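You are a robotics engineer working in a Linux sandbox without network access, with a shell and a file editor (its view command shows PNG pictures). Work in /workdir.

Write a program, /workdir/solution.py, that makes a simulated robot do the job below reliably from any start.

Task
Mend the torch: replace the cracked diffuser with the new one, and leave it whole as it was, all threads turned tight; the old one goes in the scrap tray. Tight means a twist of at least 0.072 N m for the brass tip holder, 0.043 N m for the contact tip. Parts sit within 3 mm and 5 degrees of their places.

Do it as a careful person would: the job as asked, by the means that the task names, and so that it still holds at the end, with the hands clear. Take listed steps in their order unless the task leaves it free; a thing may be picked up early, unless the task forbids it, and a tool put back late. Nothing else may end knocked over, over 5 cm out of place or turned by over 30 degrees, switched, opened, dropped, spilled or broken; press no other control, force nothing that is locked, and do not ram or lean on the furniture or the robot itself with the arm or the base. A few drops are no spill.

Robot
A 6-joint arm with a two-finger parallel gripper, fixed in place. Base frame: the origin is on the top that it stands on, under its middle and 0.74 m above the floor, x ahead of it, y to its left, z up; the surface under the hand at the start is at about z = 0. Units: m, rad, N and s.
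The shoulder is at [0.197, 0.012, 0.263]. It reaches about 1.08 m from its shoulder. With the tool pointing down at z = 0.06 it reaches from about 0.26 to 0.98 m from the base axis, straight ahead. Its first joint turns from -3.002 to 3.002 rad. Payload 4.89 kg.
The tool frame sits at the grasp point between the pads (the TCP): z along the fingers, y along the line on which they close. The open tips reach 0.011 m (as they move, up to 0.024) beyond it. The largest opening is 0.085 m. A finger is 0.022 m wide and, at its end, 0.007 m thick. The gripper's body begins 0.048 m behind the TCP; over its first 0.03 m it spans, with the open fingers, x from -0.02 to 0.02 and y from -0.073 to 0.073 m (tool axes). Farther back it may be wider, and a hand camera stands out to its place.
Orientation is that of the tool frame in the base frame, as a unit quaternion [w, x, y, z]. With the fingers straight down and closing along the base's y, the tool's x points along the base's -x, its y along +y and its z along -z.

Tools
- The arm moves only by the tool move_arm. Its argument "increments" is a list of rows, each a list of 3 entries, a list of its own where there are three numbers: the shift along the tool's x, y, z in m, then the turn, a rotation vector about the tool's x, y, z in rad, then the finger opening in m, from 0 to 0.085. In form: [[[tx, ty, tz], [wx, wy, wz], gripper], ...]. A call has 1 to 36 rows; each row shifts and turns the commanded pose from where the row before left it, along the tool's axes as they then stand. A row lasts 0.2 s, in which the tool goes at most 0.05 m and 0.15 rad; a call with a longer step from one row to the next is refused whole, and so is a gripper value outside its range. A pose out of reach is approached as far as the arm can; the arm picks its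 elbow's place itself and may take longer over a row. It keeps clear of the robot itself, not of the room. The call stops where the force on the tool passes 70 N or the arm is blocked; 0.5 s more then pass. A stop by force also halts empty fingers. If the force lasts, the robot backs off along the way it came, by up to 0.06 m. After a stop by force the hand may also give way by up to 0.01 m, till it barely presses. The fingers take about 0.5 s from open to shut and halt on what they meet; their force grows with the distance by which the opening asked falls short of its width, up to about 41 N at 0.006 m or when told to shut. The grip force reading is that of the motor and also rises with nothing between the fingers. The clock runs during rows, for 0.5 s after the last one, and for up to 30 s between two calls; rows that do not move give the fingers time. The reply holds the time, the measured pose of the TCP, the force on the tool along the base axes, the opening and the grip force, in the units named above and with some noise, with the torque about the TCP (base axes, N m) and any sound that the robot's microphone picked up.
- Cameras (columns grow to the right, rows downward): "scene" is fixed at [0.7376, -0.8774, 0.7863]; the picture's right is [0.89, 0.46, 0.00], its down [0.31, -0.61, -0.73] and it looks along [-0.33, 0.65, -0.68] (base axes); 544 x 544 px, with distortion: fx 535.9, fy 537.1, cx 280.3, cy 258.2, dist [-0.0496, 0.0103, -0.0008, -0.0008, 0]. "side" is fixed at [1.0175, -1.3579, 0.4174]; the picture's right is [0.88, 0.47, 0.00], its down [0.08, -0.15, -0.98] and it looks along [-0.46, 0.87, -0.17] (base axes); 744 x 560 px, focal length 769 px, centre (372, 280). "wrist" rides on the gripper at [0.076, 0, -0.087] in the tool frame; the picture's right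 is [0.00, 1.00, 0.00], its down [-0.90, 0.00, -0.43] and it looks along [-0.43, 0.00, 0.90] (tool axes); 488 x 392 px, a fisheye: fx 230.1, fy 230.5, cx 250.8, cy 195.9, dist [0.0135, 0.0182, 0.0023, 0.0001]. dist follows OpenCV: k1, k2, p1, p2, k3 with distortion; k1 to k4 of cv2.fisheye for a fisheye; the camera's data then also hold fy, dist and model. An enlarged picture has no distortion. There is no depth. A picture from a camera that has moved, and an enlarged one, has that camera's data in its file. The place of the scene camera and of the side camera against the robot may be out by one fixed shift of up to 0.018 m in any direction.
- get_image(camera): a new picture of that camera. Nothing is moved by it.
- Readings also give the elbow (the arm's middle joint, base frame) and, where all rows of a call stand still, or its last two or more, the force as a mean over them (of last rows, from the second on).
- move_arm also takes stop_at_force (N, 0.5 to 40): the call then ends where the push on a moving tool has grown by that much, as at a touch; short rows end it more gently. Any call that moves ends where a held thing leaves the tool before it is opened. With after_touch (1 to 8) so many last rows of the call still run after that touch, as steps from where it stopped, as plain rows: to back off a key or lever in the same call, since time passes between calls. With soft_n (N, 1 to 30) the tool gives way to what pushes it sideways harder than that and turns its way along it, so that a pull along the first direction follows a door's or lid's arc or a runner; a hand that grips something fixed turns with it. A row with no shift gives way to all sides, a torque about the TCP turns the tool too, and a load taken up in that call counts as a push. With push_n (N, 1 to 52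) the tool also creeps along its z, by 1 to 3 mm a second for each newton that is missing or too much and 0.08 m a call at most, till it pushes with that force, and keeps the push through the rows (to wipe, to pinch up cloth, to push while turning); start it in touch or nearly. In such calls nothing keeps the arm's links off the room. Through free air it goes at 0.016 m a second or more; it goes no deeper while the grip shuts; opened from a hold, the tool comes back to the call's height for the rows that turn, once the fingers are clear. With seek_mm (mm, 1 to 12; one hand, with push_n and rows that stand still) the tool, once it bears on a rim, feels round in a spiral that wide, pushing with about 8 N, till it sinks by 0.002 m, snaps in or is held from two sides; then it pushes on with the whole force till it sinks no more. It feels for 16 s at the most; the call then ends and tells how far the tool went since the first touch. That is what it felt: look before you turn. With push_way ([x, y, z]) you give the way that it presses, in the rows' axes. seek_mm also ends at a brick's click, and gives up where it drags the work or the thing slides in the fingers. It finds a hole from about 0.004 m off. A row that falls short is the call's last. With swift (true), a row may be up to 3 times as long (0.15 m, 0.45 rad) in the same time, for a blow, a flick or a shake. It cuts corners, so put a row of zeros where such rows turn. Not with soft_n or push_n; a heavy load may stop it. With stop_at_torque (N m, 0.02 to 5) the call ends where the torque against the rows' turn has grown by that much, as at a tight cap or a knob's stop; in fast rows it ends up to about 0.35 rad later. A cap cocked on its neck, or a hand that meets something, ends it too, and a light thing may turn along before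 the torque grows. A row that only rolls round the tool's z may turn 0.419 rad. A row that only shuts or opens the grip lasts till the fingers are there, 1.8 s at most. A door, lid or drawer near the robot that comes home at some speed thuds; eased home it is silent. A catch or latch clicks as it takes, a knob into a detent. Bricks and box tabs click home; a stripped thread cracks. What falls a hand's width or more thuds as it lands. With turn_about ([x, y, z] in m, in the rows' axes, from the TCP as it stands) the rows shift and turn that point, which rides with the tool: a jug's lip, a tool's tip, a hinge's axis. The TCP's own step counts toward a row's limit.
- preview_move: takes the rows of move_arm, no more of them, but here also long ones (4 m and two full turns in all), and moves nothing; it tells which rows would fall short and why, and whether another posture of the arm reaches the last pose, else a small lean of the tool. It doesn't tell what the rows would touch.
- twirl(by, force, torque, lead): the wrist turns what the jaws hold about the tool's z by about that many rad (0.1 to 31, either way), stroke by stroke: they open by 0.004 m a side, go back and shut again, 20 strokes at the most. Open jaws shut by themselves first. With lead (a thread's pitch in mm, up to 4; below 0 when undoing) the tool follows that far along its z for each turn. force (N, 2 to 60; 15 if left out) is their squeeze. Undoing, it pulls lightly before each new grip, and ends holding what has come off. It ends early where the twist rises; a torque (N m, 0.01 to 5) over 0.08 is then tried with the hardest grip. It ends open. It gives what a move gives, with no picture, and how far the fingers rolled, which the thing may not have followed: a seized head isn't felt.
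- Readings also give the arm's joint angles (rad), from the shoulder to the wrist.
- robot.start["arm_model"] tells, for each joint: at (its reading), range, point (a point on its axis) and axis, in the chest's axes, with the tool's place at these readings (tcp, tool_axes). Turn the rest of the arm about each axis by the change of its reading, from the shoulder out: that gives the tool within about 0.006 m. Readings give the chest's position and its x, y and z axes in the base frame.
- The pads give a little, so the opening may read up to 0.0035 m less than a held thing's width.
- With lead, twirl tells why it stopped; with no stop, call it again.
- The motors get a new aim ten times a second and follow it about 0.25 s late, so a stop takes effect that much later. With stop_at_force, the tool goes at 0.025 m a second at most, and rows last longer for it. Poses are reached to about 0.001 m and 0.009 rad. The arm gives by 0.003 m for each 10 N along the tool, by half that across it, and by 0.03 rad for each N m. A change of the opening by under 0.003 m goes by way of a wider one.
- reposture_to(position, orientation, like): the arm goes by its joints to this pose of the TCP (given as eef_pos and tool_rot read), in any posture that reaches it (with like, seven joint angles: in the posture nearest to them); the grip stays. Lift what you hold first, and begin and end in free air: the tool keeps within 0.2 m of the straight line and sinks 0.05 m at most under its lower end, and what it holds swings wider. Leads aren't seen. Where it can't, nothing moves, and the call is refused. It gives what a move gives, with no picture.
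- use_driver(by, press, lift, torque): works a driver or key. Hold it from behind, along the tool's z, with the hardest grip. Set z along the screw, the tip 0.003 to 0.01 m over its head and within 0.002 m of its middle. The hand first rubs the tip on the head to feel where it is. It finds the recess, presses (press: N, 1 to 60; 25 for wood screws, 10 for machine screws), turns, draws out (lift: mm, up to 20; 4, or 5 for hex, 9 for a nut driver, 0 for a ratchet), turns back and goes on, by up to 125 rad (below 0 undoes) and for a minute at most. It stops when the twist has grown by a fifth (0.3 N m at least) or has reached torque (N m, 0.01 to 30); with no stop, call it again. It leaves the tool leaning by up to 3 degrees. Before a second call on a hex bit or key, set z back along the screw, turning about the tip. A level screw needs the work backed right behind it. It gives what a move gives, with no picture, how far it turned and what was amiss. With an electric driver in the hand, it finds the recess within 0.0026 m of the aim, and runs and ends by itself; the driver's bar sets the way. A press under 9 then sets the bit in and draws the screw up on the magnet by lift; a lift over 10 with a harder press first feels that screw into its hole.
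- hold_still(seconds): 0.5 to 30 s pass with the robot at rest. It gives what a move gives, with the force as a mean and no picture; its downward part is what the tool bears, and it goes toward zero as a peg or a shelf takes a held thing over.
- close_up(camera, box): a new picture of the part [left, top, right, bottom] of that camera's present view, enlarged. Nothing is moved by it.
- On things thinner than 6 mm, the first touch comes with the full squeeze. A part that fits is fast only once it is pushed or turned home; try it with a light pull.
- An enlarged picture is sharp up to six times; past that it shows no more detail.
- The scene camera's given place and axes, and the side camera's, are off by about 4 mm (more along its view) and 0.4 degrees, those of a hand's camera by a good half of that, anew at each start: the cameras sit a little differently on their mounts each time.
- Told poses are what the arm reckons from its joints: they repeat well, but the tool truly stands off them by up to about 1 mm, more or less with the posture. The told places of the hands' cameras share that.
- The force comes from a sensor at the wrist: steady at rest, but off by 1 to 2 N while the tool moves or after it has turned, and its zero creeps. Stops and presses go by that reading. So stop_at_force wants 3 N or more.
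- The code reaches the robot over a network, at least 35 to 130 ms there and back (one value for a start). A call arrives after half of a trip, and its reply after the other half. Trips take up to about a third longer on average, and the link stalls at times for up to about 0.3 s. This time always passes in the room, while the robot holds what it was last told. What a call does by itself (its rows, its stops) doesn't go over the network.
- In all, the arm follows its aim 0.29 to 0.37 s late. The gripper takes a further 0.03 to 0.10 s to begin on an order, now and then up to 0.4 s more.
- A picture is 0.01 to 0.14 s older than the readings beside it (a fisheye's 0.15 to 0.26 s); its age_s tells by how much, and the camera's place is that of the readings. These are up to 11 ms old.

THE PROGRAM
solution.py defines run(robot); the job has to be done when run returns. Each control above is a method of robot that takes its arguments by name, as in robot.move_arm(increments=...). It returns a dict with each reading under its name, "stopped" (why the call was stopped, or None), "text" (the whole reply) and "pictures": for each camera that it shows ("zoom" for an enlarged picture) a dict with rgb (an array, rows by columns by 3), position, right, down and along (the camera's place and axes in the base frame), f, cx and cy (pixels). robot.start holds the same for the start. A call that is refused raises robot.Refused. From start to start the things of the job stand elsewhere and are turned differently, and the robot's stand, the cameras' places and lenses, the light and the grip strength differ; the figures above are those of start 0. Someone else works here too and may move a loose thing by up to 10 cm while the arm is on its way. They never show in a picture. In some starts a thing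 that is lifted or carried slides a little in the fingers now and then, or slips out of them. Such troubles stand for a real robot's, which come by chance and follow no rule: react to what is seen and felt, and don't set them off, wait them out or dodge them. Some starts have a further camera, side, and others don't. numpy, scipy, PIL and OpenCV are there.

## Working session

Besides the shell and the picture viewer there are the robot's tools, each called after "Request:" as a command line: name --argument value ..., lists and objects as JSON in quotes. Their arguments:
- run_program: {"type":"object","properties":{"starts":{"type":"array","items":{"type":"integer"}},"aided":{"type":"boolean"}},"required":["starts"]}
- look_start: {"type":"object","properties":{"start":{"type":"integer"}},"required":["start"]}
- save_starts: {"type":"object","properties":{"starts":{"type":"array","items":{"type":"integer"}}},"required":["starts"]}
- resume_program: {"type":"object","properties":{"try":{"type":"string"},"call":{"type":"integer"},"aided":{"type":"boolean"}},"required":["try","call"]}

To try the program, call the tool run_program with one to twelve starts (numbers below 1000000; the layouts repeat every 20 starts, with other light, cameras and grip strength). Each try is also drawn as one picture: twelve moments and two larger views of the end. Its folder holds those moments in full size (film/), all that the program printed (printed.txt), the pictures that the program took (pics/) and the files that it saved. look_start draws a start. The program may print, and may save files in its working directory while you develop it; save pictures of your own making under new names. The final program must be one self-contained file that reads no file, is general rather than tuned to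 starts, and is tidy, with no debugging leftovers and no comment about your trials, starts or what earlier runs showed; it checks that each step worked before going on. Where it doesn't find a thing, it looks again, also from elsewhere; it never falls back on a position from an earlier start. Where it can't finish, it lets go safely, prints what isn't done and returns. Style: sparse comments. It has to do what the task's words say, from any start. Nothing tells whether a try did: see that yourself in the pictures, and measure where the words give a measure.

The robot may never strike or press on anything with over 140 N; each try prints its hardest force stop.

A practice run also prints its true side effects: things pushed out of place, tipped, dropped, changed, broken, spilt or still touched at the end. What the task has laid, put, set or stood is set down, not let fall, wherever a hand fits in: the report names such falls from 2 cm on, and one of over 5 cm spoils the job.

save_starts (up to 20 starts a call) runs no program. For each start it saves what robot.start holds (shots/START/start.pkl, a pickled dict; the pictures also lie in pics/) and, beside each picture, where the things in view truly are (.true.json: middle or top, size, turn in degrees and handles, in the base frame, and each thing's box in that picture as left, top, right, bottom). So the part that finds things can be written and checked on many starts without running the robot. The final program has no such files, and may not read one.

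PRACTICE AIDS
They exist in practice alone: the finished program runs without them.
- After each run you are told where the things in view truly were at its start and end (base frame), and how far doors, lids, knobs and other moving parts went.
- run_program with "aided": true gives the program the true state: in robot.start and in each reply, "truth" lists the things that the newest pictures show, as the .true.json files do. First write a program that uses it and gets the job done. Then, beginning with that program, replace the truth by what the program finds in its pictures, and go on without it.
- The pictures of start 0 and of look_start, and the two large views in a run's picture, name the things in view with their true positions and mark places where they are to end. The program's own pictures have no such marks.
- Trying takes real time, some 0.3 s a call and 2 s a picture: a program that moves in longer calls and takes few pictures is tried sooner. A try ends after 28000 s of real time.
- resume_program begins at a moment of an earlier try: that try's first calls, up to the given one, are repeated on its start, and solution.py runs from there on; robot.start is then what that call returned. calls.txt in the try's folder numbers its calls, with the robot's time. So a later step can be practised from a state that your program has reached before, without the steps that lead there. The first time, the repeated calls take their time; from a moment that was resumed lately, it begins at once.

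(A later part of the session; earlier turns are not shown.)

```bash
cd /workdir && ls && wc -l src/*.py && cat build.sh && cat src/a_vision.py
```

```text
__pycache__
bak
build.sh
dev
pics
runs
shots
solution.py
src
start0
  312 src/a_vision.py
  190 src/b_hand.py
  749 src/c_job.py
 1251 total
#!/bin/bash
cd /workdir; cat src/a_vision.py src/b_hand.py src/c_job.py "$@" > solution.py; python3 -m py_compile solution.py && wc -l solution.py
"""Mends the torch: takes its head apart, swaps the diffuser and builds the head up again."""
from dataclasses import dataclass
from itertools import product

import cv2
import numpy as np
from scipy import ndimage, optimize
from scipy.spatial.transform import Rotation

UP = np.array([0.0, 0.0, 1.0])
FINGERTIP = 0.024
PITCH = 0.00125
THREAD = 0.005
SNAP = 0.01
TRAY_FLOOR = 0.004
SURVEY_Z = 0.38
LEANS = (-np.pi / 6, np.pi / 3)  # tilts of the hand at which it takes a lying part and stands it up


class Trouble(Exception):
    """A step did not work."""


class Slipped(Trouble):
    """The held part is gone."""


@dataclass(frozen=True)
class Part:
    name: str
    colours: tuple
    outline: tuple  # (height over the foot, radius)
    seat: float  # height of the foot on the torch
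    post: float  # top of what it is lifted over
    hold: float  # height of the TCP over the foot in a grip
    widths: tuple  # least and greatest opening in a good grip

    @property
    def height(self):
        return self.outline[-1][0]

    @property
    def radius(self):
        return self.outline[0][1]

    @property
    def opening(self):
        return 2 * self.radius + 0.022

    @property
    def plain(self):
        """True if other things or shadows share the part's colour."""
        return self.colours[0] in ('pale', 'brown')

    @property
    def slack(self):
        """The misfit in mm up to which a patch may be this part."""
        return 3.2 if self.plain else 5 + 60 * self.height


NOZZLE = Part('nozzle', ('copper',), ((0, 0.014), (0.076, 0.014), (0.092, 0.0107)), 0.089, 0.18, 0.071, (0.0245, 0.03))
GUARD = Part('spatter guard', ('red',), ((0, 0.011), (0.026, 0.011)), 0.133, 0.18, 0.03, (0.0192, 0.0235))
HOLDER = Part('tip holder', ('yellow', 'copper'), ((0, 0.0087), (0.012, 0.0087), (0.038, 0.005), (0.047, 0.0031)),
              0.133, 0.143, 0.0255, (0.0145, 0.0192))
RING = Part('insulator ring', ('green',), ((0, 0.01), (0.008, 0.01)), 0.125, 0.143, 0.0255, (0.0175, 0.0215))
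OLD = Part('cracked diffuser', ('brown',), ((0, 0.01), (0.02, 0.01)), 0.105, 0.143, 0.029, (0.017, 0.0225))
NEW = Part('new diffuser', ('pale',), ((0, 0.01), (0.02, 0.01)), 0.105, 0.143, 0.029, (0.017, 0.0215))
TORCH_TOP = NOZZLE.seat + NOZZLE.height


@dataclass
class Sighting:
    xy: np.ndarray  # the part's middle
    way: float | None  # heading from foot to top where it lies, None where it stands
    misfit: float = 0.0
    upturned: bool = False


def heading(angle):
    return np.array([np.cos(angle), np.sin(angle)])


def wrap(angle):
    return (angle + np.pi) % (2 * np.pi) - np.pi


def circle(radius, z=0.0, n=16):
    t = np.arange(n) * 2 * np.pi / n
    return np.stack([radius * np.cos(t), radius * np.sin(t), np.full(n, z)], -1)


def at(xy, z):
    return np.array([xy[0], xy[1], z], float)


def apart(p, q):
    return float(np.linalg.norm(np.asarray(p)[:2] - np.asarray(q)[:2]))


class Grid:
    """A square patch of the table, seen from above."""

    def __init__(self, middle, half, cell):
        steps = np.arange(-half, half + cell / 2, cell)
        self.cell = cell
        self.xy = np.stack(np.meshgrid(middle[0] + steps, middle[1] + steps, indexing='ij'), -1)

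    def points(self, z):
        return np.dstack([self.xy, np.full(self.xy.shape[:2], z)])

    def distance(self, xy):
        return np.linalg.norm(self.xy - np.asarray(xy)[:2], axis=-1)

    def distance_to(self, mask):
        """Signed distance to the cells of the mask."""
        if not mask.any():
            return np.full(mask.shape, 1.0)
        return (ndimage.distance_transform_edt(~mask) - ndimage.distance_transform_edt(mask)) * self.cell

    def larger(self, mask, area):
        """The patches of the mask that cover more than this area."""
        labels, _ = ndimage.label(mask)
        return mask & (np.bincount(labels.ravel()) * self.cell**2 > area)[labels]

    def value(self, layer, xy):
        index = np.round((np.asarray(xy)[..., :2] - self.xy[0, 0]) / self.cell).astype(int)
        index = index.clip(0, len(layer) - 1)
        return layer[index[..., 0], index[..., 1]]

    def peak(self, score):
        index = np.unravel_index(np.argmax(score), score.shape)
        return self.xy[index].copy(), float(score[index])


class View:
    """One picture with its camera, and its pixels sorted by colour against the table's wood."""

    def __init__(self, picture, wood=None, shift=0.0):
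        self.camera = picture
        self.rgb = np.asarray(picture['rgb'])
        self.origin = np.array(picture['position'], float) + shift
        self.axes = np.array([picture['right'], picture['down'], picture['along']], float)
        log = np.log(cv2.GaussianBlur(self.rgb.astype(np.float32), (0, 0), 0.7) + 6)
        a, b, light = log[..., 0] - log[..., 1], log[..., 2] - log[..., 1], log.max(2)
        woody = (a > 0.12) & (a < 0.45) & (b > -0.6) & (b < -0.15) & (light > 4.2)
        if wood is None:
            wood = (np.median(a[woody]), np.median(b[woody])) if woody.any() else (0.22, -0.3)
        self.wood = wood
        level = np.median(light[woody]) if woody.mean() > 0.1 else np.percentile(light, 70)
        a, b, light = a - wood[0], b - wood[1], light - level
        yellow = (b < -0.45 - 0.5 * np.maximum(a - 0.2, 0)) & (a > -0.15) & (light > -1.8)
        red = (a > 0.55) & (b > -0.08) & (light > -1.6)
        self.colours = {
            'wood': (abs(a - 0.02) < 0.11) & (abs(b + 0.02) < 0.15) & (a + 0.7 * b > -0.07) & (light > -0.8),
            'copper': (a > 0.22) & (b < -0.12) & (light > -1.8) & ~yellow,
            'yellow': yellow,
            'red': red,
            'green': (a < -0.35) & (b < 0.1) & (light > -2.0),
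            'blue': (a < -0.33) & (b > 0.42) & (light > -1.6),
            'white': (a < -0.1) & (a > -0.36) & (b > 0.11) & (light > -0.45),
            'pale': (a < -0.045) & (a > -0.36) & (b > 0.06) & (light > -1.2),
            'brown': (a > -0.02) & (a < 0.35) & (abs(b) < 0.22) & (light < -0.75) & (light > -2.4),
        }

    def project(self, points):
        cam = self.camera
        x, y, z = np.moveaxis((np.asarray(points, float) - self.origin) @ self.axes.T, -1, 0)
        k = cam.get('dist')
        if cam.get('model') == 'fisheye':
            r = np.hypot(x, y) + 1e-12
            t = np.minimum(np.arctan2(r, z), 1.6)
            s = t * (1 + k[0] * t**2 + k[1] * t**4 + k[2] * t**6 + k[3] * t**8) / r
            u, v = x * s, y * s
        else:
            z = np.maximum(z, 1e-3)
            u, v = x / z, y / z
            if k is not None:
                r2 = np.minimum(u * u + v * v, 1.5)
                s = 1 + k[0] * r2 + k[1] * r2**2 + k[4] * r2**3
                u, v = u * s, v * s
        return np.stack([cam['cx'] + cam['f'] * u, cam['cy'] + cam.get('fy', cam['f']) * v], -1)

    def blank(self, points):
        """Leaves out the finger-like colours where a convex body with these corners is seen."""
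        cover = np.zeros(self.rgb.shape[:2], np.uint8)
        cv2.fillConvexPoly(cover, cv2.convexHull(self.project(points).clip(-2e4, 2e4).astype(np.int32)), 1)
        for colour in ('white', 'pale', 'brown'):
            self.colours[colour][cover > 0] = False

    def lookup(self, layer, points):
        uv = self.project(points).clip(-1e4, 1e4).astype(np.float32)
        return cv2.remap(layer.astype(np.float32), uv[..., 0], uv[..., 1], cv2.INTER_LINEAR)

    def sample(self, points, *colours):
        """How far each point shows one of the colours, from 0 to 1."""
        return self.lookup(np.any([self.colours[c] for c in colours], 0), points)

    def redness(self, points):
        return self.lookup(self.rgb[..., 0] / 255, points)


def find_torch(views, grid):
    """An upright copper column on a blue plate, with bare table round it."""
    foot = grid.points(0)
    total = 0
    for view in views:
        def share(offsets, *colours):
            return np.mean([view.sample(foot + o, *colours) for o in offsets], 0)
        column = np.vstack([circle(0.008, z, 4) for z in (0.1, 0.125, 0.15, 0.175)])
        total = total + (share(column, 'copper') ** 2
                         * np.minimum(share(circle(0.035, 0.005, 12), 'blue') + 0.05, 0.3) / 0.3
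                         * np.minimum(share(circle(0.07, 0, 8), 'wood'), 0.5) / 0.5)
    return grid.peak(ndimage.uniform_filter(total, 3))


def beyond_tray(offset, angle):
    return np.maximum(abs(offset @ heading(angle)) - 0.06, abs(offset @ heading(angle + np.pi / 2)) - 0.045)


def find_tray(views, grid):
    """A pale rectangle with table round it: its middle, its heading and how well it fits."""
    points = grid.points(0.015)
    pale = np.mean([v.sample(points, 'white') - v.sample(points, 'wood') for v in views], 0)
    local = Grid((0, 0), 0.09, grid.cell).xy
    best = (None, 0.0, -1.0)
    for angle in np.arange(0, np.pi, np.pi / 18):
        out = beyond_tray(local, angle)
        inside, outside = out < -0.004, (out > 0.004) & (out < 0.02)
        score = np.minimum(cv2.filter2D(pale, -1, inside / inside.sum()),
                           cv2.filter2D(pale, -1, -1.0 * outside / outside.sum()) + 0.3)
        xy, fit = grid.peak(score + 0.5 * cv2.filter2D(pale, -1, inside / inside.sum() - outside / outside.sum()))
        if fit > best[2]:
            best = (xy, angle, fit)
    return best


def find_mouth(view, near):
    """The middle of the nozzle's top: a bright tip in a dark gap in a bright rim."""
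    grid = Grid(near, 0.03, 0.0002)
    light = np.sqrt(view.redness(grid.points(TORCH_TOP)))
    r = Grid((0, 0), 0.011, grid.cell).distance((0, 0))
    tip, gap, rim = (cv2.filter2D(light, -1, zone / zone.sum())
                     for zone in (r < 0.003, (r > 0.0034) & (r < 0.0086), (r > 0.009) & (r < 0.0106)))
    return grid.peak(np.minimum(tip, rim) + 0.5 * (tip + rim) - 2 * gap)


def hole_share(view, xy):
    """How much of the standing guard's upper end is dark hole: a third at its top, most at its foot."""
    grid = Grid(xy, 0.011, 0.0003)
    light = view.redness(grid.points(GUARD.height))[grid.distance(xy) < 0.0105]
    return np.mean(light < 0.7 * np.percentile(light, 90))


def cast(points, origin, z):
    """Where the points appear on the level z, seen from origin."""
    rays = points - origin
    return (origin + rays * ((z - origin[2]) / rays[:, 2:]))[:, :2]


def body(part, xy, way):
    points = np.vstack([circle(r, z, 20) for z, r in part.outline])
    if way is None:
        return points + at(xy, 0)
    along = points[:, 2:] - part.height / 2
    return (at(xy, part.radius) + along * at(heading(way), 0)
            + points[:, :1] * at(heading(way + np.pi / 2), 0) + points[:, 1:2] * UP)


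def patches(mask, grid, cut):
    """The places of each patch of the mask; with cut, also of what juts out from larger patches."""
    def depth(of):
        return ndimage.distance_transform_edt(of) * grid.cell

    gap, speck = (np.ones((2 * int(size / grid.cell) + 1,) * 2) for size in (0.0015, 0.0005))
    mask = cv2.morphologyEx(mask.astype(np.uint8), cv2.MORPH_OPEN, speck)
    mask = ndimage.binary_fill_holes(cv2.morphologyEx(mask, cv2.MORPH_CLOSE, gap))
    layers = [(mask, 0)]
    if cut:
        large = grid.distance_to(depth(mask) > 0.02) < 0.021
        layers += [(mask, 0.01), (mask, 0.016), (mask & ~large, 0.01)]
    for layer, neck in layers:
        labels, _ = ndimage.label(depth(layer) > neck / 2)
        away, nearest = ndimage.distance_transform_edt(labels == 0, return_indices=True)
        labels = labels[tuple(nearest)] * (layer & (away * grid.cell <= 0.7 * neck))
        for label, box in enumerate(ndimage.find_objects(labels), 1):
            yield grid.xy[box][labels[box] == label]


def find_part(view, part, grid, barred):
    """Fits the part's outline, standing and lying, to each patch of its colours; best fit first."""
    level = part.radius
    mask = (view.sample(grid.points(level), *part.colours) > 0.5) & ~barred
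    sides = circle(1, n=32)[:, :2].T
    found = []
    for patch in patches(mask, grid, part.plain):
        middle = patch.mean(0)
        if (not 6e-5 < len(patch) * grid.cell**2 < 12 * part.radius * (part.height + part.radius)
                or any(apart(seen.xy, middle) < 0.01 and seen.misfit < 1.5 for seen in found)):
            continue
        reach = (patch @ sides).max(0) + grid.cell / 2

        def misfit(x):
            shape = body(part, x[:2], x[2] if len(x) > 2 else None)
            return ((cast(shape, view.origin, level) @ sides).max(0) - reach) * 1000

        guesses = [middle] + [np.append(middle, way) for way in np.arange(0, 2 * np.pi, np.pi / 3)]
        fits = [optimize.least_squares(misfit, x, x_scale=[0.001, 0.001, 0.1][:len(x)], max_nfev=12) for x in guesses]
        errors = [np.std(f.fun) + 0.5 * abs(np.mean(f.fun)) for f in fits]
        best = int(np.argmin(np.array(errors) + 400 * grid.cell * (np.arange(len(errors)) > 0)))
        x = fits[best].x
        found.append(Sighting(x[:2], x[2] if best else None, errors[best]))
    return sorted(found, key=lambda s: s.misfit)
```

```bash
cd /workdir && cat src/b_hand.py
```

```text
def frame(yaw, tilt=0.0):
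    """Tool axes. Untilted, the fingers point down and the camera stands opposite the heading yaw."""
    return Rotation.from_euler('ZY', [yaw, np.pi + tilt]).as_matrix()


# Outline of the hand in tool axes: fingertips, knuckles, body, camera and flange.
HAND = np.vstack([
    [(x, y, FINGERTIP) for x in (-0.011, 0.011) for y in (-0.028, -0.02, 0.02, 0.028)],
    [(x, y * side, z) for x in (-0.02, 0, 0.02) for side in (-1, 1)
     for y, z in ((0.045, -0.005), (0.06, -0.02), (0.073, -0.045))],
    [(x, y, -0.045) for x in (-0.02, 0, 0.02) for y in (-0.04, -0.02, 0, 0.02, 0.04)],
    [(x, y, -0.06) for x in (0.06, 0.08, 0.1) for y in (-0.025, 0, 0.025)],
    *[circle(r, -z, 12) for z, r in ((0.075, 0.042), (0.1, 0.044), (0.125, 0.047), (0.15, 0.052), (0.175, 0.055))],
])
JOINT = np.vstack([circle(0.065, -0.03), circle(0.03, -0.06, 8), -0.06 * UP])


class Hand:
    """The arm and its gripper. Rows are steps from the pose last asked for, so that pose is kept."""

    ROLL = 2.95

    def __init__(self, robot):
        self.robot = robot
        self.load = None
        self.read(robot.start)
        self.anchor()
        self.opening = min(self.width, 0.085)
        self.pivot = np.add(robot.start['arm_model']['point'][0], robot.start['chest position'])[:2]
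        self.sideways = (self.p[:2] - self.pivot) @ heading(self.joints[0] + np.pi / 2)
        self.lens = self.wood = None
        self.camera_shift = np.zeros(3)

    def read(self, reply):
        self.p = np.array(reply['eef_pos'], float)
        self.R = Rotation.from_quat(np.roll(reply['tool_rot'], -1)).as_matrix()
        self.width = reply['width']
        self.force = np.array(reply['force'], float)
        self.twist = reply['torque'][2]
        self.joints = list(reply['joint angles'])
        self.roll = self.joints[-1]

    def anchor(self):
        """Counts further steps from the measured pose."""
        self.aim, self.aim_R = self.p.copy(), self.R.copy()
        self.yaw = self.joints[0] - self.roll
        self.yaw += wrap(np.arctan2(-self.R[0, 1], self.R[1, 1]) - self.yaw)
        self.tilt = 0.0 if self.R[2, 2] < -0.998 else np.arctan2(self.R[2, 0], -self.R[2, 2])
        self.exact = False

    def realign(self):
        """After a stop the robot's aim is only roughly known; this sets it anew, in free air."""
        if not self.exact:
            self.aim_R = frame(self.yaw, self.tilt)
            turn = np.roll(Rotation.from_matrix(self.aim_R).as_quat(), 1)
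            self.check(self.robot.reposture_to(position=self.aim.tolist(), orientation=turn.tolist(), like=self.joints))
            self.exact = True

    def middle_yaw(self, xy):
        """The yaw at which the wrist stands in the middle of its range there."""
        x, y = np.asarray(xy)[:2] - self.pivot
        return np.arctan2(y, x) - np.arcsin(np.clip(self.sideways / np.hypot(x, y), -1, 1))

    def fold(self, yaw, xy):
        """The same yaw within half a turn of the wrist's middle; None if the wrist does not turn so far."""
        middle = self.middle_yaw(xy)
        turn = wrap(yaw - middle)
        return middle + turn if abs(turn) < self.ROLL - 0.1 else None

    def bulk(self, p, yaw, tilt, opening):
        """Points on the hand in this pose, and on the wrist's joints where they come low."""
        R = frame(yaw, tilt)
        spread = np.sign(HAND[:, 1:2]) * (HAND[:, 2:] > -0.03) * (0, opening / 2 - 0.021, 0)
        points = p + (HAND + spread) @ R.T
        if tilt < np.pi / 6:
            return points
        wrist = p - 0.242 * R[:, 2]
        left = at(heading(self.middle_yaw(wrist) + np.pi / 2), 0)
        back = np.cross(left, R[:, 2])
        bend = wrist + 0.1 * back / np.linalg.norm(back)
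        return np.vstack([points] + [c + JOINT for c in (wrist, bend, bend - self.sideways * left)])

    def reaches(self, xy, far=0.88):
        return 0.3 < apart(xy, self.pivot) < far

    def check(self, reply, may_stop=False):
        """Takes in a reply and tells whether the call was stopped."""
        self.read(reply)
        stopped = reply['stopped']
        if self.load and ('left the tool' in str(stopped) or self.width < self.least):
            part, self.load = self.load, None
            self.anchor()
            raise Slipped(f'the {part.name} slipped out')
        if stopped and not may_stop:
            self.anchor()
            raise Trouble('the arm was stopped on its way')
        return bool(stopped)

    def send(self, rows, **stops):
        for i in range(0, len(rows), 36):
            if self.check(self.robot.move_arm(increments=rows[i:i + 36], **stops), bool(stops)):
                return True
        if not stops and (np.linalg.norm(self.p - self.aim) > 0.007 or np.linalg.norm(self.R - self.aim_R) > 0.1):
            self.anchor()
            raise Trouble('the arm fell short of its aim')
        return False

    def row(self, shift=(0, 0, 0), turn=(0, 0, 0)):
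        return [[float(v) for v in shift], [float(v) for v in turn], float(self.opening)]

    def go(self, p=None, yaw=None, tilt=None, step=0.04, rest=0, **stops):
        start = self.aim
        p = start if p is None else np.asarray(p, float)
        angles = np.array([self.yaw, self.tilt])
        change = np.array([self.yaw if yaw is None else yaw, self.tilt if tilt is None else tilt]) - angles
        n = int(max(1, np.ceil(np.linalg.norm(p - start) / step), np.ceil(np.linalg.norm(change) / 0.12)))
        path = [self.aim_R] + [frame(*(angles + change * (i + 1) / n)) for i in range(n)]
        rows = [self.row(a.T @ (p - start) / n, Rotation.from_matrix(a.T @ b).as_rotvec()) for a, b in zip(path, path[1:])]
        self.aim, self.aim_R = p, path[-1]
        self.yaw, self.tilt = angles + change
        stopped = self.send(rows + [self.row()] * rest, **stops)
        if stopped:
            way = (p - start) / max(np.linalg.norm(p - start), 1e-9)
            self.aim = start + way * ((self.p - start) @ way)
            self.exact = False
        return stopped

    def to_height(self, z, **options):
        return self.go(at(self.aim, z), **options)

    def touch(self, z, force=4):
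        """Goes down to z at most; true if it met something."""
        return self.to_height(z, stop_at_force=force)

    def spin(self, angle, rate=0.4, **stops):
        """Rolls on the spot, anticlockwise from above; true if it was stopped."""
        n = int(max(1, np.ceil(abs(angle) / rate)))
        self.yaw += angle
        self.aim_R = self.aim_R @ Rotation.from_rotvec([0, 0, -angle]).as_matrix()
        stopped = self.send([self.row(turn=(0, 0, -angle / n))] * n, **stops)
        if stopped:
            self.anchor()
        return stopped

    def set_fingers(self, opening):
        self.load = None
        self.opening = opening
        self.send([self.row()])

    def mean_twist(self):
        readings = []
        for _ in range(3):
            self.send([self.row()])
            readings.append(self.twist)
        return np.mean(readings)

    def grasp(self, part, widths=None):
        """Shuts the fingers; true if they hold something as wide as the part."""
        self.set_fingers(0.0)
        least, most = widths or part.widths
        if least < self.width < most:
            self.load, self.least = part, min(least, self.width - 0.004)
        return self.load is not None

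    def look(self):
        picture = self.robot.get_image(camera='wrist')['pictures']['wrist']
        self.lens = dict(picture, position=(np.array(picture['position']) - self.p) @ self.R,
                         **{k: np.array(picture[k]) @ self.R for k in ('right', 'down', 'along')})
        return self.view(picture)

    def look_closely(self, point, half):
        local = (point - self.p) @ self.R
        lens = View(self.lens)
        middle = lens.project(local)
        size = half / np.linalg.norm(local - lens.origin) * self.lens['f']
        corner = np.clip(middle - size, 0, np.array(lens.rgb.shape[1::-1]) - 2 * size)
        box = [int(v) for v in (*corner, *(corner + 2 * size))]
        picture = self.robot.close_up(camera='wrist', box=box)['pictures']['zoom']
        return self.view(picture)

    def view(self, picture):
        view = View(picture, self.wood, self.R @ self.camera_shift)
        inner = self.width / 2 - 0.003
        finger = np.array([(x, y, z) for x in (-0.014, 0.014) for y, z in (
            (inner, 0.027), (inner + 0.018, 0.027), (inner + 0.035, 0), (0.08, -0.03), (0.08, -0.06), (inner, -0.06))])
        for side in (1, -1):
            view.blank(self.p + (finger * (1, side, 1)) @ self.R.T)
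        return view
```

```bash
cd /workdir && sed -n 1,420p src/c_job.py
```

```text
class Table:
    """What stands where: the torch, the tray, loose parts, and a map of all else that is not bare wood."""

    def __init__(self, pivot):
        self.pivot = pivot
        self.torch = self.tray = self.tray_angle = None
        self.grid = self.taken = self.low = self.tall = None
        self.parts = {}

    def chart(self, views):
        grid = self.grid = Grid(self.torch, 0.6, 0.003)
        taken = np.max([v.sample(grid.points(0), 'wood') for v in views], 0) < 0.5
        taken = ndimage.binary_opening(taken, border_value=1)
        known = grid.distance(self.torch) < 0.06
        if self.tray is not None:
            known |= beyond_tray(grid.xy - self.tray, self.tray_angle) < 0.015
        self.tall = grid.distance_to(~grid.larger(~grid.larger(taken & ~known, 0.012), 0.01))
        self.taken = taken
        self.unmark(*self.parts)

    def unmark(self, *parts):
        """Takes known loose parts out of the map; they are reckoned with one by one."""
        small = self.taken & ~self.grid.larger(self.taken, 0.0045)
        for part in parts:
            self.taken &= ~ndimage.binary_propagation(small & (self.grid.distance(self.parts[part].xy) < 0.012), mask=small)
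        self.low = self.grid.distance_to(self.taken)

    def in_tray(self, xy):
        return self.tray is not None and beyond_tray(xy - self.tray, self.tray_angle) < 0

    def posts(self, but=None):
        """Round obstacles as (place, radius, height)."""
        posts = [(self.torch, 0.016, TORCH_TOP), (self.torch, 0.034, 0.05)]
        for part, seen in self.parts.items():
            if part is not but:
                lying = seen.way is not None
                posts.append((seen.xy, max(part.radius, lying * part.height / 2), 2 * part.radius if lying else part.height))
        return posts

    def room(self, points, but, low):
        """The least gap between the points and anything on the table."""
        gaps = [self.grid.value(self.tall, points) + 0.25 * np.clip(points[:, 2] - 0.03, 0, 0.1) - 0.01]
        if low:
            gaps.append(self.grid.value(self.low, points[points[:, 2] < 0.033]) + 0.004)
        for xy, radius, height in self.posts(but):
            gaps.append(np.linalg.norm(points[points[:, 2] < height + 0.012, :2] - xy, axis=1) - radius)
        return np.concatenate(gaps).min()

    def freedom(self, part):
        """By how much each place is roomier than a turning hand needs for this part."""
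        grid = self.grid
        spare = [self.low - 0.05, self.tall - 0.11, grid.distance(self.torch) - 0.135,
                 2 * (grid.distance(self.pivot) - 0.34), 2 * (0.8 - grid.distance(self.pivot))]
        for other, seen in self.parts.items():
            if other is not part:
                spare.append(grid.distance(seen.xy) - (0.125 if NOZZLE in (part, other) else 0.08))
        return np.min(spare, 0)

    def free_place(self, part, avoid=()):
        spare = np.min([self.freedom(part)] + [self.grid.distance(xy) - 0.06 for xy in avoid], 0)
        return self.grid.peak(10 * np.minimum(spare - 0.004, 0) - self.grid.distance(self.torch))[0]

    def hidden(self, view, grid, level):
        """Cells where the torch or something large is seen, not a loose part."""
        covered = self.grid.value(self.tall, grid.xy) < -0.015
        for z in np.arange(0.04, min(TORCH_TOP, view.origin[2] - 0.02), 0.008):
            scale = (view.origin[2] - level) / (view.origin[2] - z)
            covered |= grid.distance(cast(at(self.torch, z)[None], view.origin, level)[0]) < 0.018 * scale
        return covered


class Job:
    def __init__(self, robot):
        self.robot = robot
        self.hand = Hand(robot)
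        self.table = Table(self.hand.pivot)
        self.rise = 0.0  # measured less nominal height of the torch
        self.offset = np.zeros(3)  # the held part's axis, in tool axes

    # Moving about

    def travel(self, xy, z, yaw=None, tilt=0.0):
        hand, table = self.hand, self.table
        hang = hand.load.hold if hand.load else FINGERTIP
        level = max(z, hand.aim[2])
        if apart(hand.aim, xy) > 0.012 or tilt or hand.tilt:
            path = np.linspace(hand.aim[:2], np.asarray(xy)[:2], 30)
            level = max(level, TORCH_TOP + hang + 0.018)
            if table.grid is None or table.grid.value(table.tall, path).min() < 0.02:
                level = max(level, 0.3 + hang)
        if level > hand.aim[2] + 0.001:
            hand.to_height(level)
        if hand.tilt:
            hand.go(tilt=0.0)
        yaw = hand.yaw if yaw is None else yaw
        if abs(yaw - hand.yaw) > 1.2 and level > 0.2:
            middle = hand.middle_yaw(hand.aim)
            hand.spin(np.clip(yaw, middle - hand.ROLL + 0.1, middle + hand.ROLL - 0.1) - hand.yaw)
        hand.go(at(xy, level), yaw, rest=int(level == z))
        if tilt:
            hand.go(tilt=tilt)
        hand.realign()
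        if level > z:
            hand.to_height(z, rest=1)

    def room(self, p, yaw, tilt=0.0, but=None, opening=0.042):
        return self.table.room(self.hand.bulk(p, yaw, tilt, opening), but, not self.table.in_tray(p[:2]))

    def hover(self, part, xy, z, yaw, tilt=0.0):
        """Goes to z over xy, or as near to that as there is room to spare."""
        while z < 0.22 and self.room(at(xy, z), yaw, tilt, part) < 0.012:
            z += 0.02
        self.travel(xy, z, yaw, tilt)

    def best_yaw(self, p, but, line=None):
        """The yaw with most room at p and, of those with enough, the nearest; along a given line if there is one."""
        hand = self.hand
        middle = hand.middle_yaw(p)
        yaws = middle + np.linspace(-2.6, 2.6, 41) if line is None else (hand.fold(line, p), hand.fold(line + np.pi, p))
        return max((yaw for yaw in yaws if yaw is not None),
                   key=lambda yaw: min(self.room(p, yaw, but=but), 0.03)
                   - 0.001 * abs(yaw - hand.yaw) - 0.001 * abs(yaw - middle))

    # Looking

    def overview(self, xy):
        """Two wrist pictures from high over xy, facing opposite ways."""
        hand = self.hand
        middle = hand.middle_yaw(xy)
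        side = 1 if hand.yaw > middle else -1
        views = []
        for yaw in (middle + side * np.pi / 2, middle - side * np.pi / 2):
            self.travel(xy, SURVEY_Z, yaw)
            views.append(hand.look())
        return views

    def find_torch(self):
        hand, table = self.hand, self.table
        hand.set_fingers(0.05)
        workspace = Grid((0.45, 0), 0.7, 0.005)
        pictures = list(self.robot.start['pictures'].values())
        for lookout in ((0.45, -0.25), (0.45, 0.25), (0.6, 0), (0.25, -0.45), None):
            xy, score = find_torch([View(p) for p in pictures], workspace)
            if score > 0.04 and hand.reaches(xy, 0.8):
                views = self.overview(xy)
                xy, score = find_torch(views, Grid(xy, 0.12, 0.002))
                if score > 0.15 and self.find_axis(xy, views):
                    return
            if lookout:
                views = self.overview(lookout)
                pictures = [v.camera for v in views] + [self.robot.get_image(camera='scene')['pictures']['scene']]
        raise Trouble('the torch was not found')

    def find_axis(self, near, views):
        """Looks into the nozzle from opposite sides, which cancels and measures the camera's error."""
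        hand, table = self.hand, self.table
        hand.wood = views[0].wood
        middle = hand.middle_yaw(near)
        side = 1 if hand.yaw > middle else -1
        found = []
        for yaw in (middle + side * np.pi / 2, middle - side * np.pi / 2):
            self.travel(near, TORCH_TOP + 0.045, yaw)
            xy, score = find_mouth(hand.look_closely(at(near, TORCH_TOP), 0.028), near)
            if score < 0.45:
                return False
            found.append(xy)
        if apart(*found) > 0.025:
            return False
        table.torch = np.mean(found, 0)
        hand.camera_shift = at(table.torch - found[1], 0) @ hand.R
        self.take_stock(views)
        return True

    def take_stock(self, views):
        """Brings the map, the tray and the loose parts up to date."""
        table = self.table
        xy, angle, fit = find_tray(views, Grid(table.torch, 0.5, 0.003))
        if fit > 1.3:
            table.tray, table.tray_angle = xy, angle
        table.chart(views)
        for part in list(table.parts) or [NEW]:
            found = self.candidates(part, views, table.torch)
            if found and found[0].misfit < 3:
                table.parts[part] = found[0]
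                table.unmark(part)

    def candidates(self, part, views, middle):
        grid = Grid(middle, 0.45, 0.0012)
        found = [seen for view in views for seen in find_part(view, part, grid, self.table.hidden(view, grid, part.radius))]
        return sorted((s for s in found if s.misfit < part.slack and self.hand.reaches(s.xy)), key=lambda s: s.misfit)

    def inspect(self, part, seen):
        """Hovers over a sighting and looks again until the part is right under the hand; None if it is not there."""
        hand, table = self.hand, self.table
        doubts = 0
        for _ in range(6):
            table.parts[part] = seen
            table.unmark(part)
            way = hand.yaw + np.pi / 2 if doubts else seen.way
            hand.set_fingers(0.058)
            yaw = self.best_yaw(at(seen.xy, part.hold if seen.way is None else 0.026), part, way)
            self.hover(part, seen.xy, part.height + 0.045, yaw)
            middle = at(seen.xy, part.height / 2 if seen.way is None else part.radius)
            view = hand.look_closely(middle, 0.035 + part.height / 3)
            grid = Grid(seen.xy, 0.11, 0.0005)
            found = find_part(view, part, grid, table.hidden(view, grid, part.radius))
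            fresh = next((s for s in found if s.misfit < part.slack and hand.reaches(s.xy)), None)
            if fresh and part is GUARD:
                if fresh.way is None:
                    fresh.upturned = hole_share(view, fresh.xy) > 0.5
                elif seen.way is not None and np.cos(fresh.way - seen.way) < 0:
                    fresh.way += np.pi  # its outline does not tell its ends apart
            if fresh and apart(fresh.xy, seen.xy) > 0.008:
                seen = fresh
            elif fresh and fresh.misfit < 1.8 + 20 * part.height:
                table.parts[part] = fresh
                return fresh
            else:
                doubts += 1
                if doubts > 1:
                    break
        del table.parts[part]
        return None

    def locate(self, part, far=True):
        """Ends with the open hand over the part, wherever on the table it is."""
        table = self.table
        if part in table.parts:
            seen = self.inspect(part, table.parts[part])
            if seen:
                return seen
        self.hand.set_fingers(0.05)
        for offset in np.vstack([np.zeros(3), circle(0.2, n=4)])[:5 if far else 1, :2]:
            lookout = table.torch + offset
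            if not self.hand.reaches(lookout, 0.78):
                continue
            views = self.overview(lookout)
            if not offset.any():
                self.take_stock(views)
            tried = []
            for guess in self.candidates(part, views, lookout)[:5]:
                if all(apart(guess.xy, xy) > 0.02 for xy in tried):
                    tried.append(guess.xy)
                    seen = self.inspect(part, guess)
                    if seen:
                        return seen
        return None

    def locate_tray(self):
        """Ends over the tray."""
        hand, table = self.hand, self.table
        for _ in range(5):
            if table.tray is not None:
                self.travel(table.tray, 0.23, self.best_yaw(at(table.tray, 0.033), hand.load))
                xy, angle, fit = find_tray([hand.look()], Grid(table.tray, 0.25, 0.003))
                moved = apart(xy, table.tray) > 0.012
                if fit > 1.1:
                    table.tray, table.tray_angle = xy, angle
                    if moved:
                        continue
                    return
            self.take_stock(self.overview(table.torch))
        raise Trouble('the scrap tray was not found')

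    # Parts on the table

    def set_down(self, part, xy, z, yaw=None, tilt=0.0):
        """Lowers the held part till it touches, at about z, and lets go; false if something is in the way."""
        hand = self.hand
        self.hover(part, xy, z + 0.04, self.best_yaw(at(xy, z), part) if yaw is None else yaw, tilt)
        top = hand.aim[2]
        hand.touch(0.012, 3)
        free = hand.p[2] < z + 0.011
        if free:
            hand.set_fingers(min(hand.width + 0.012, 0.085))
            self.table.parts[part] = Sighting(np.array(xy), None)
        hand.to_height(top)
        return free

    def park(self, part):
        refused = []
        for _ in range(5):
            refused.append(self.table.free_place(part, refused))
            if self.set_down(part, refused[-1], part.hold):
                return
        raise Trouble(f'the {part.name} could not be set down')

    def scrap(self, part):
        for _ in range(3):
            self.locate_tray()
            if self.set_down(part, self.table.tray, part.hold + TRAY_FLOOR):
                return
        raise Trouble(f'the {part.name} could not be set down in the tray')

    def pick(self, part, p, yaw, tilt=0.0, opening=None):
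        """Feels down to p and shuts the fingers; true if they hold the part.
        With an opening given, any grip on it will do, as long as it comes up freely."""
        hand = self.hand
        z = p[2] + TRAY_FLOOR * self.table.in_tray(p[:2])
        hand.set_fingers(opening or part.opening)
        self.hover(part, p, max(part.height, z) + 0.045, yaw, tilt)
        top = hand.aim[2]
        touched = hand.touch(z)
        if hand.p[2] < z + (0.009 if opening else 0.003):
            if touched:
                hand.to_height(hand.p[2] + 0.002)
            if hand.grasp(part, opening and (0.006, opening - 0.005)) and not (opening and self.is_fast(12)):
                return True
            hand.set_fingers(opening or part.opening)
        hand.to_height(top)
        return False

    def fetch(self, part):
        """Ends with the part in the fingers: upright and centred, unless it is scrap."""
        moved, misses = False, 0
        for _ in range(14):
            seen = self.locate(part)
            if seen is None:
                raise Trouble(f'the {part.name} was not found')
            if part is OLD:
                if self.snatch(part, seen, misses):
                    return
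                misses += 1
            elif seen.way is not None or seen.upturned:
                misses += not self.turn_over(part, seen, misses)
            elif misses % 2:
                if self.snatch(part, seen, misses // 2):
                    self.park(part)
                misses += 1
            elif not self.pick(part, at(seen.xy, part.hold), self.best_yaw(at(seen.xy, part.hold), part)):
                misses += 1
            elif self.centre(part) or moved:
                return
            else:
                moved = True
                self.park(part)
        raise Trouble(f'the {part.name} could not be picked up')

    def centre(self, part):
        """Grips again a quarter turn on, so that both grips together centre the part; false if there is no room."""
        hand = self.hand
        self.offset = np.zeros(3)
        middle = hand.middle_yaw(hand.p)
        turns = [turn for turn in (np.pi / 2, -np.pi / 2) if abs(hand.yaw + turn - middle) < hand.ROLL - 0.1 and all(
            self.room(hand.aim, hand.yaw + turn * f, but=part) > 0.004 for f in (0.25, 0.5, 0.75, 1))]
        if not turns:
            return False
        turn = min(turns, key=lambda t: abs(hand.yaw + t - middle))
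        for _ in range(2):
            before = hand.p
            hand.set_fingers(2 * part.radius + 0.014)
            hand.spin(turn)
            if not hand.grasp(part):
                raise Slipped(f'the {part.name} got away')
            self.offset = np.array([(before - hand.p) @ hand.R[:, 0], 0, 0])
            turn = -turn
        return True

    # Parts that have fallen

    def snatch(self, part, seen, misses):
        """Grips the part in any way that there is room for, another one after each miss; true if it is held."""
        hand = self.hand
        lying = seen.way is not None
        way, z = (seen.way, 0.026) if lying else (self.best_yaw(at(seen.xy, part.hold), part), part.hold)
        options = []
        for turn in np.arange(8) * np.pi / 4:
            straight, askew = (abs(np.cos(turn)), abs(np.sin(turn))) if lying else (0, 0)
            span = 2 * part.radius * straight + part.height * askew if lying else 2 * part.radius
            length = part.height if straight > 0.9 else 2 * part.radius
            yaw = hand.fold(way + turn, seen.xy)
            if span > 0.058 or yaw is None:
                continue
            grips = []
            for shift, tilt in product((0, -0.3, 0.3), (0.0, LEANS[0]) if lying else (0.0,)):
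                p = at(seen.xy + shift * length * heading(yaw), 0.03 if tilt else z)
                cost = 0.003 * (2 * askew * straight + askew / 2 + abs(shift) - tilt)
                grips.append((min(self.room(p, yaw, tilt, part, span + 0.012), 0.012) - cost, p, yaw, tilt, span + 0.012))
            options.append(max(grips, key=lambda grip: grip[0]))
        options.sort(key=lambda grip: -grip[0])
        return self.pick(part, *options[misses % len(options)][1:])

    def turning_place(self, part):
        """A place and a yaw at which the hand has room at both of its leans."""
        hand, table = self.hand, self.table
        spare = table.freedom(part)[::6, ::6]
        best, most = None, -np.inf
        for xy, free in zip(table.grid.xy[::6, ::6][spare > -0.03], spare[spare > -0.03]):
            reach = apart(xy, hand.pivot)
            for turn in np.arange(-0.6 if reach < 0.6 else -1.8, 1.9, 0.4):
                yaw = hand.middle_yaw(xy) + turn
                if reach < 0.38 or apart(xy + 0.21 * heading(yaw), hand.pivot) > 0.82:
                    continue
                room = min(self.room(at(xy, 0.024), yaw, tilt, part) for tilt in LEANS)
                score = min(room, 0.035) + 0.5 * min(free, 0) - 0.02 * apart(xy, table.torch)
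                if room > 0.005 and score > most:
                    best, most = (xy, yaw), score
        if best is None:
            raise Trouble(f'there is no room to stand the {part.name} up')
        return best

    def turn_over(self, part, seen, misses):
        """Gives the part a quarter turn: it is gripped with the hand leaning one way and set down with it leaning
        the other way. Where there is no room for that, it is only moved to where there is. False after a miss."""
        hand = self.hand
        place, facing = self.turning_place(part)
        lying = seen.way is not None
        length, thickness = (part.height, 2 * part.radius) if lying else (2 * part.radius, part.height)
        yaw = hand.fold(seen.way + np.pi if lying else facing, seen.xy)
        if yaw is not None:
            p = at(seen.xy + (length / 2 - min(0.024, length + 0.008)) * heading(yaw), 0.03)
            if self.room(p, yaw, LEANS[0], part) > 0.004 and self.pick(part, p, yaw, LEANS[0], part.opening):
                left = Sighting(place - (0.03 - thickness / 2) * heading(facing), None if lying else facing + np.pi)
                self.lay_down(part, place, facing, LEANS[1], left)
                return True
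        if not self.snatch(part, seen, misses):
            return False
        middle = hand.middle_yaw(place)
```

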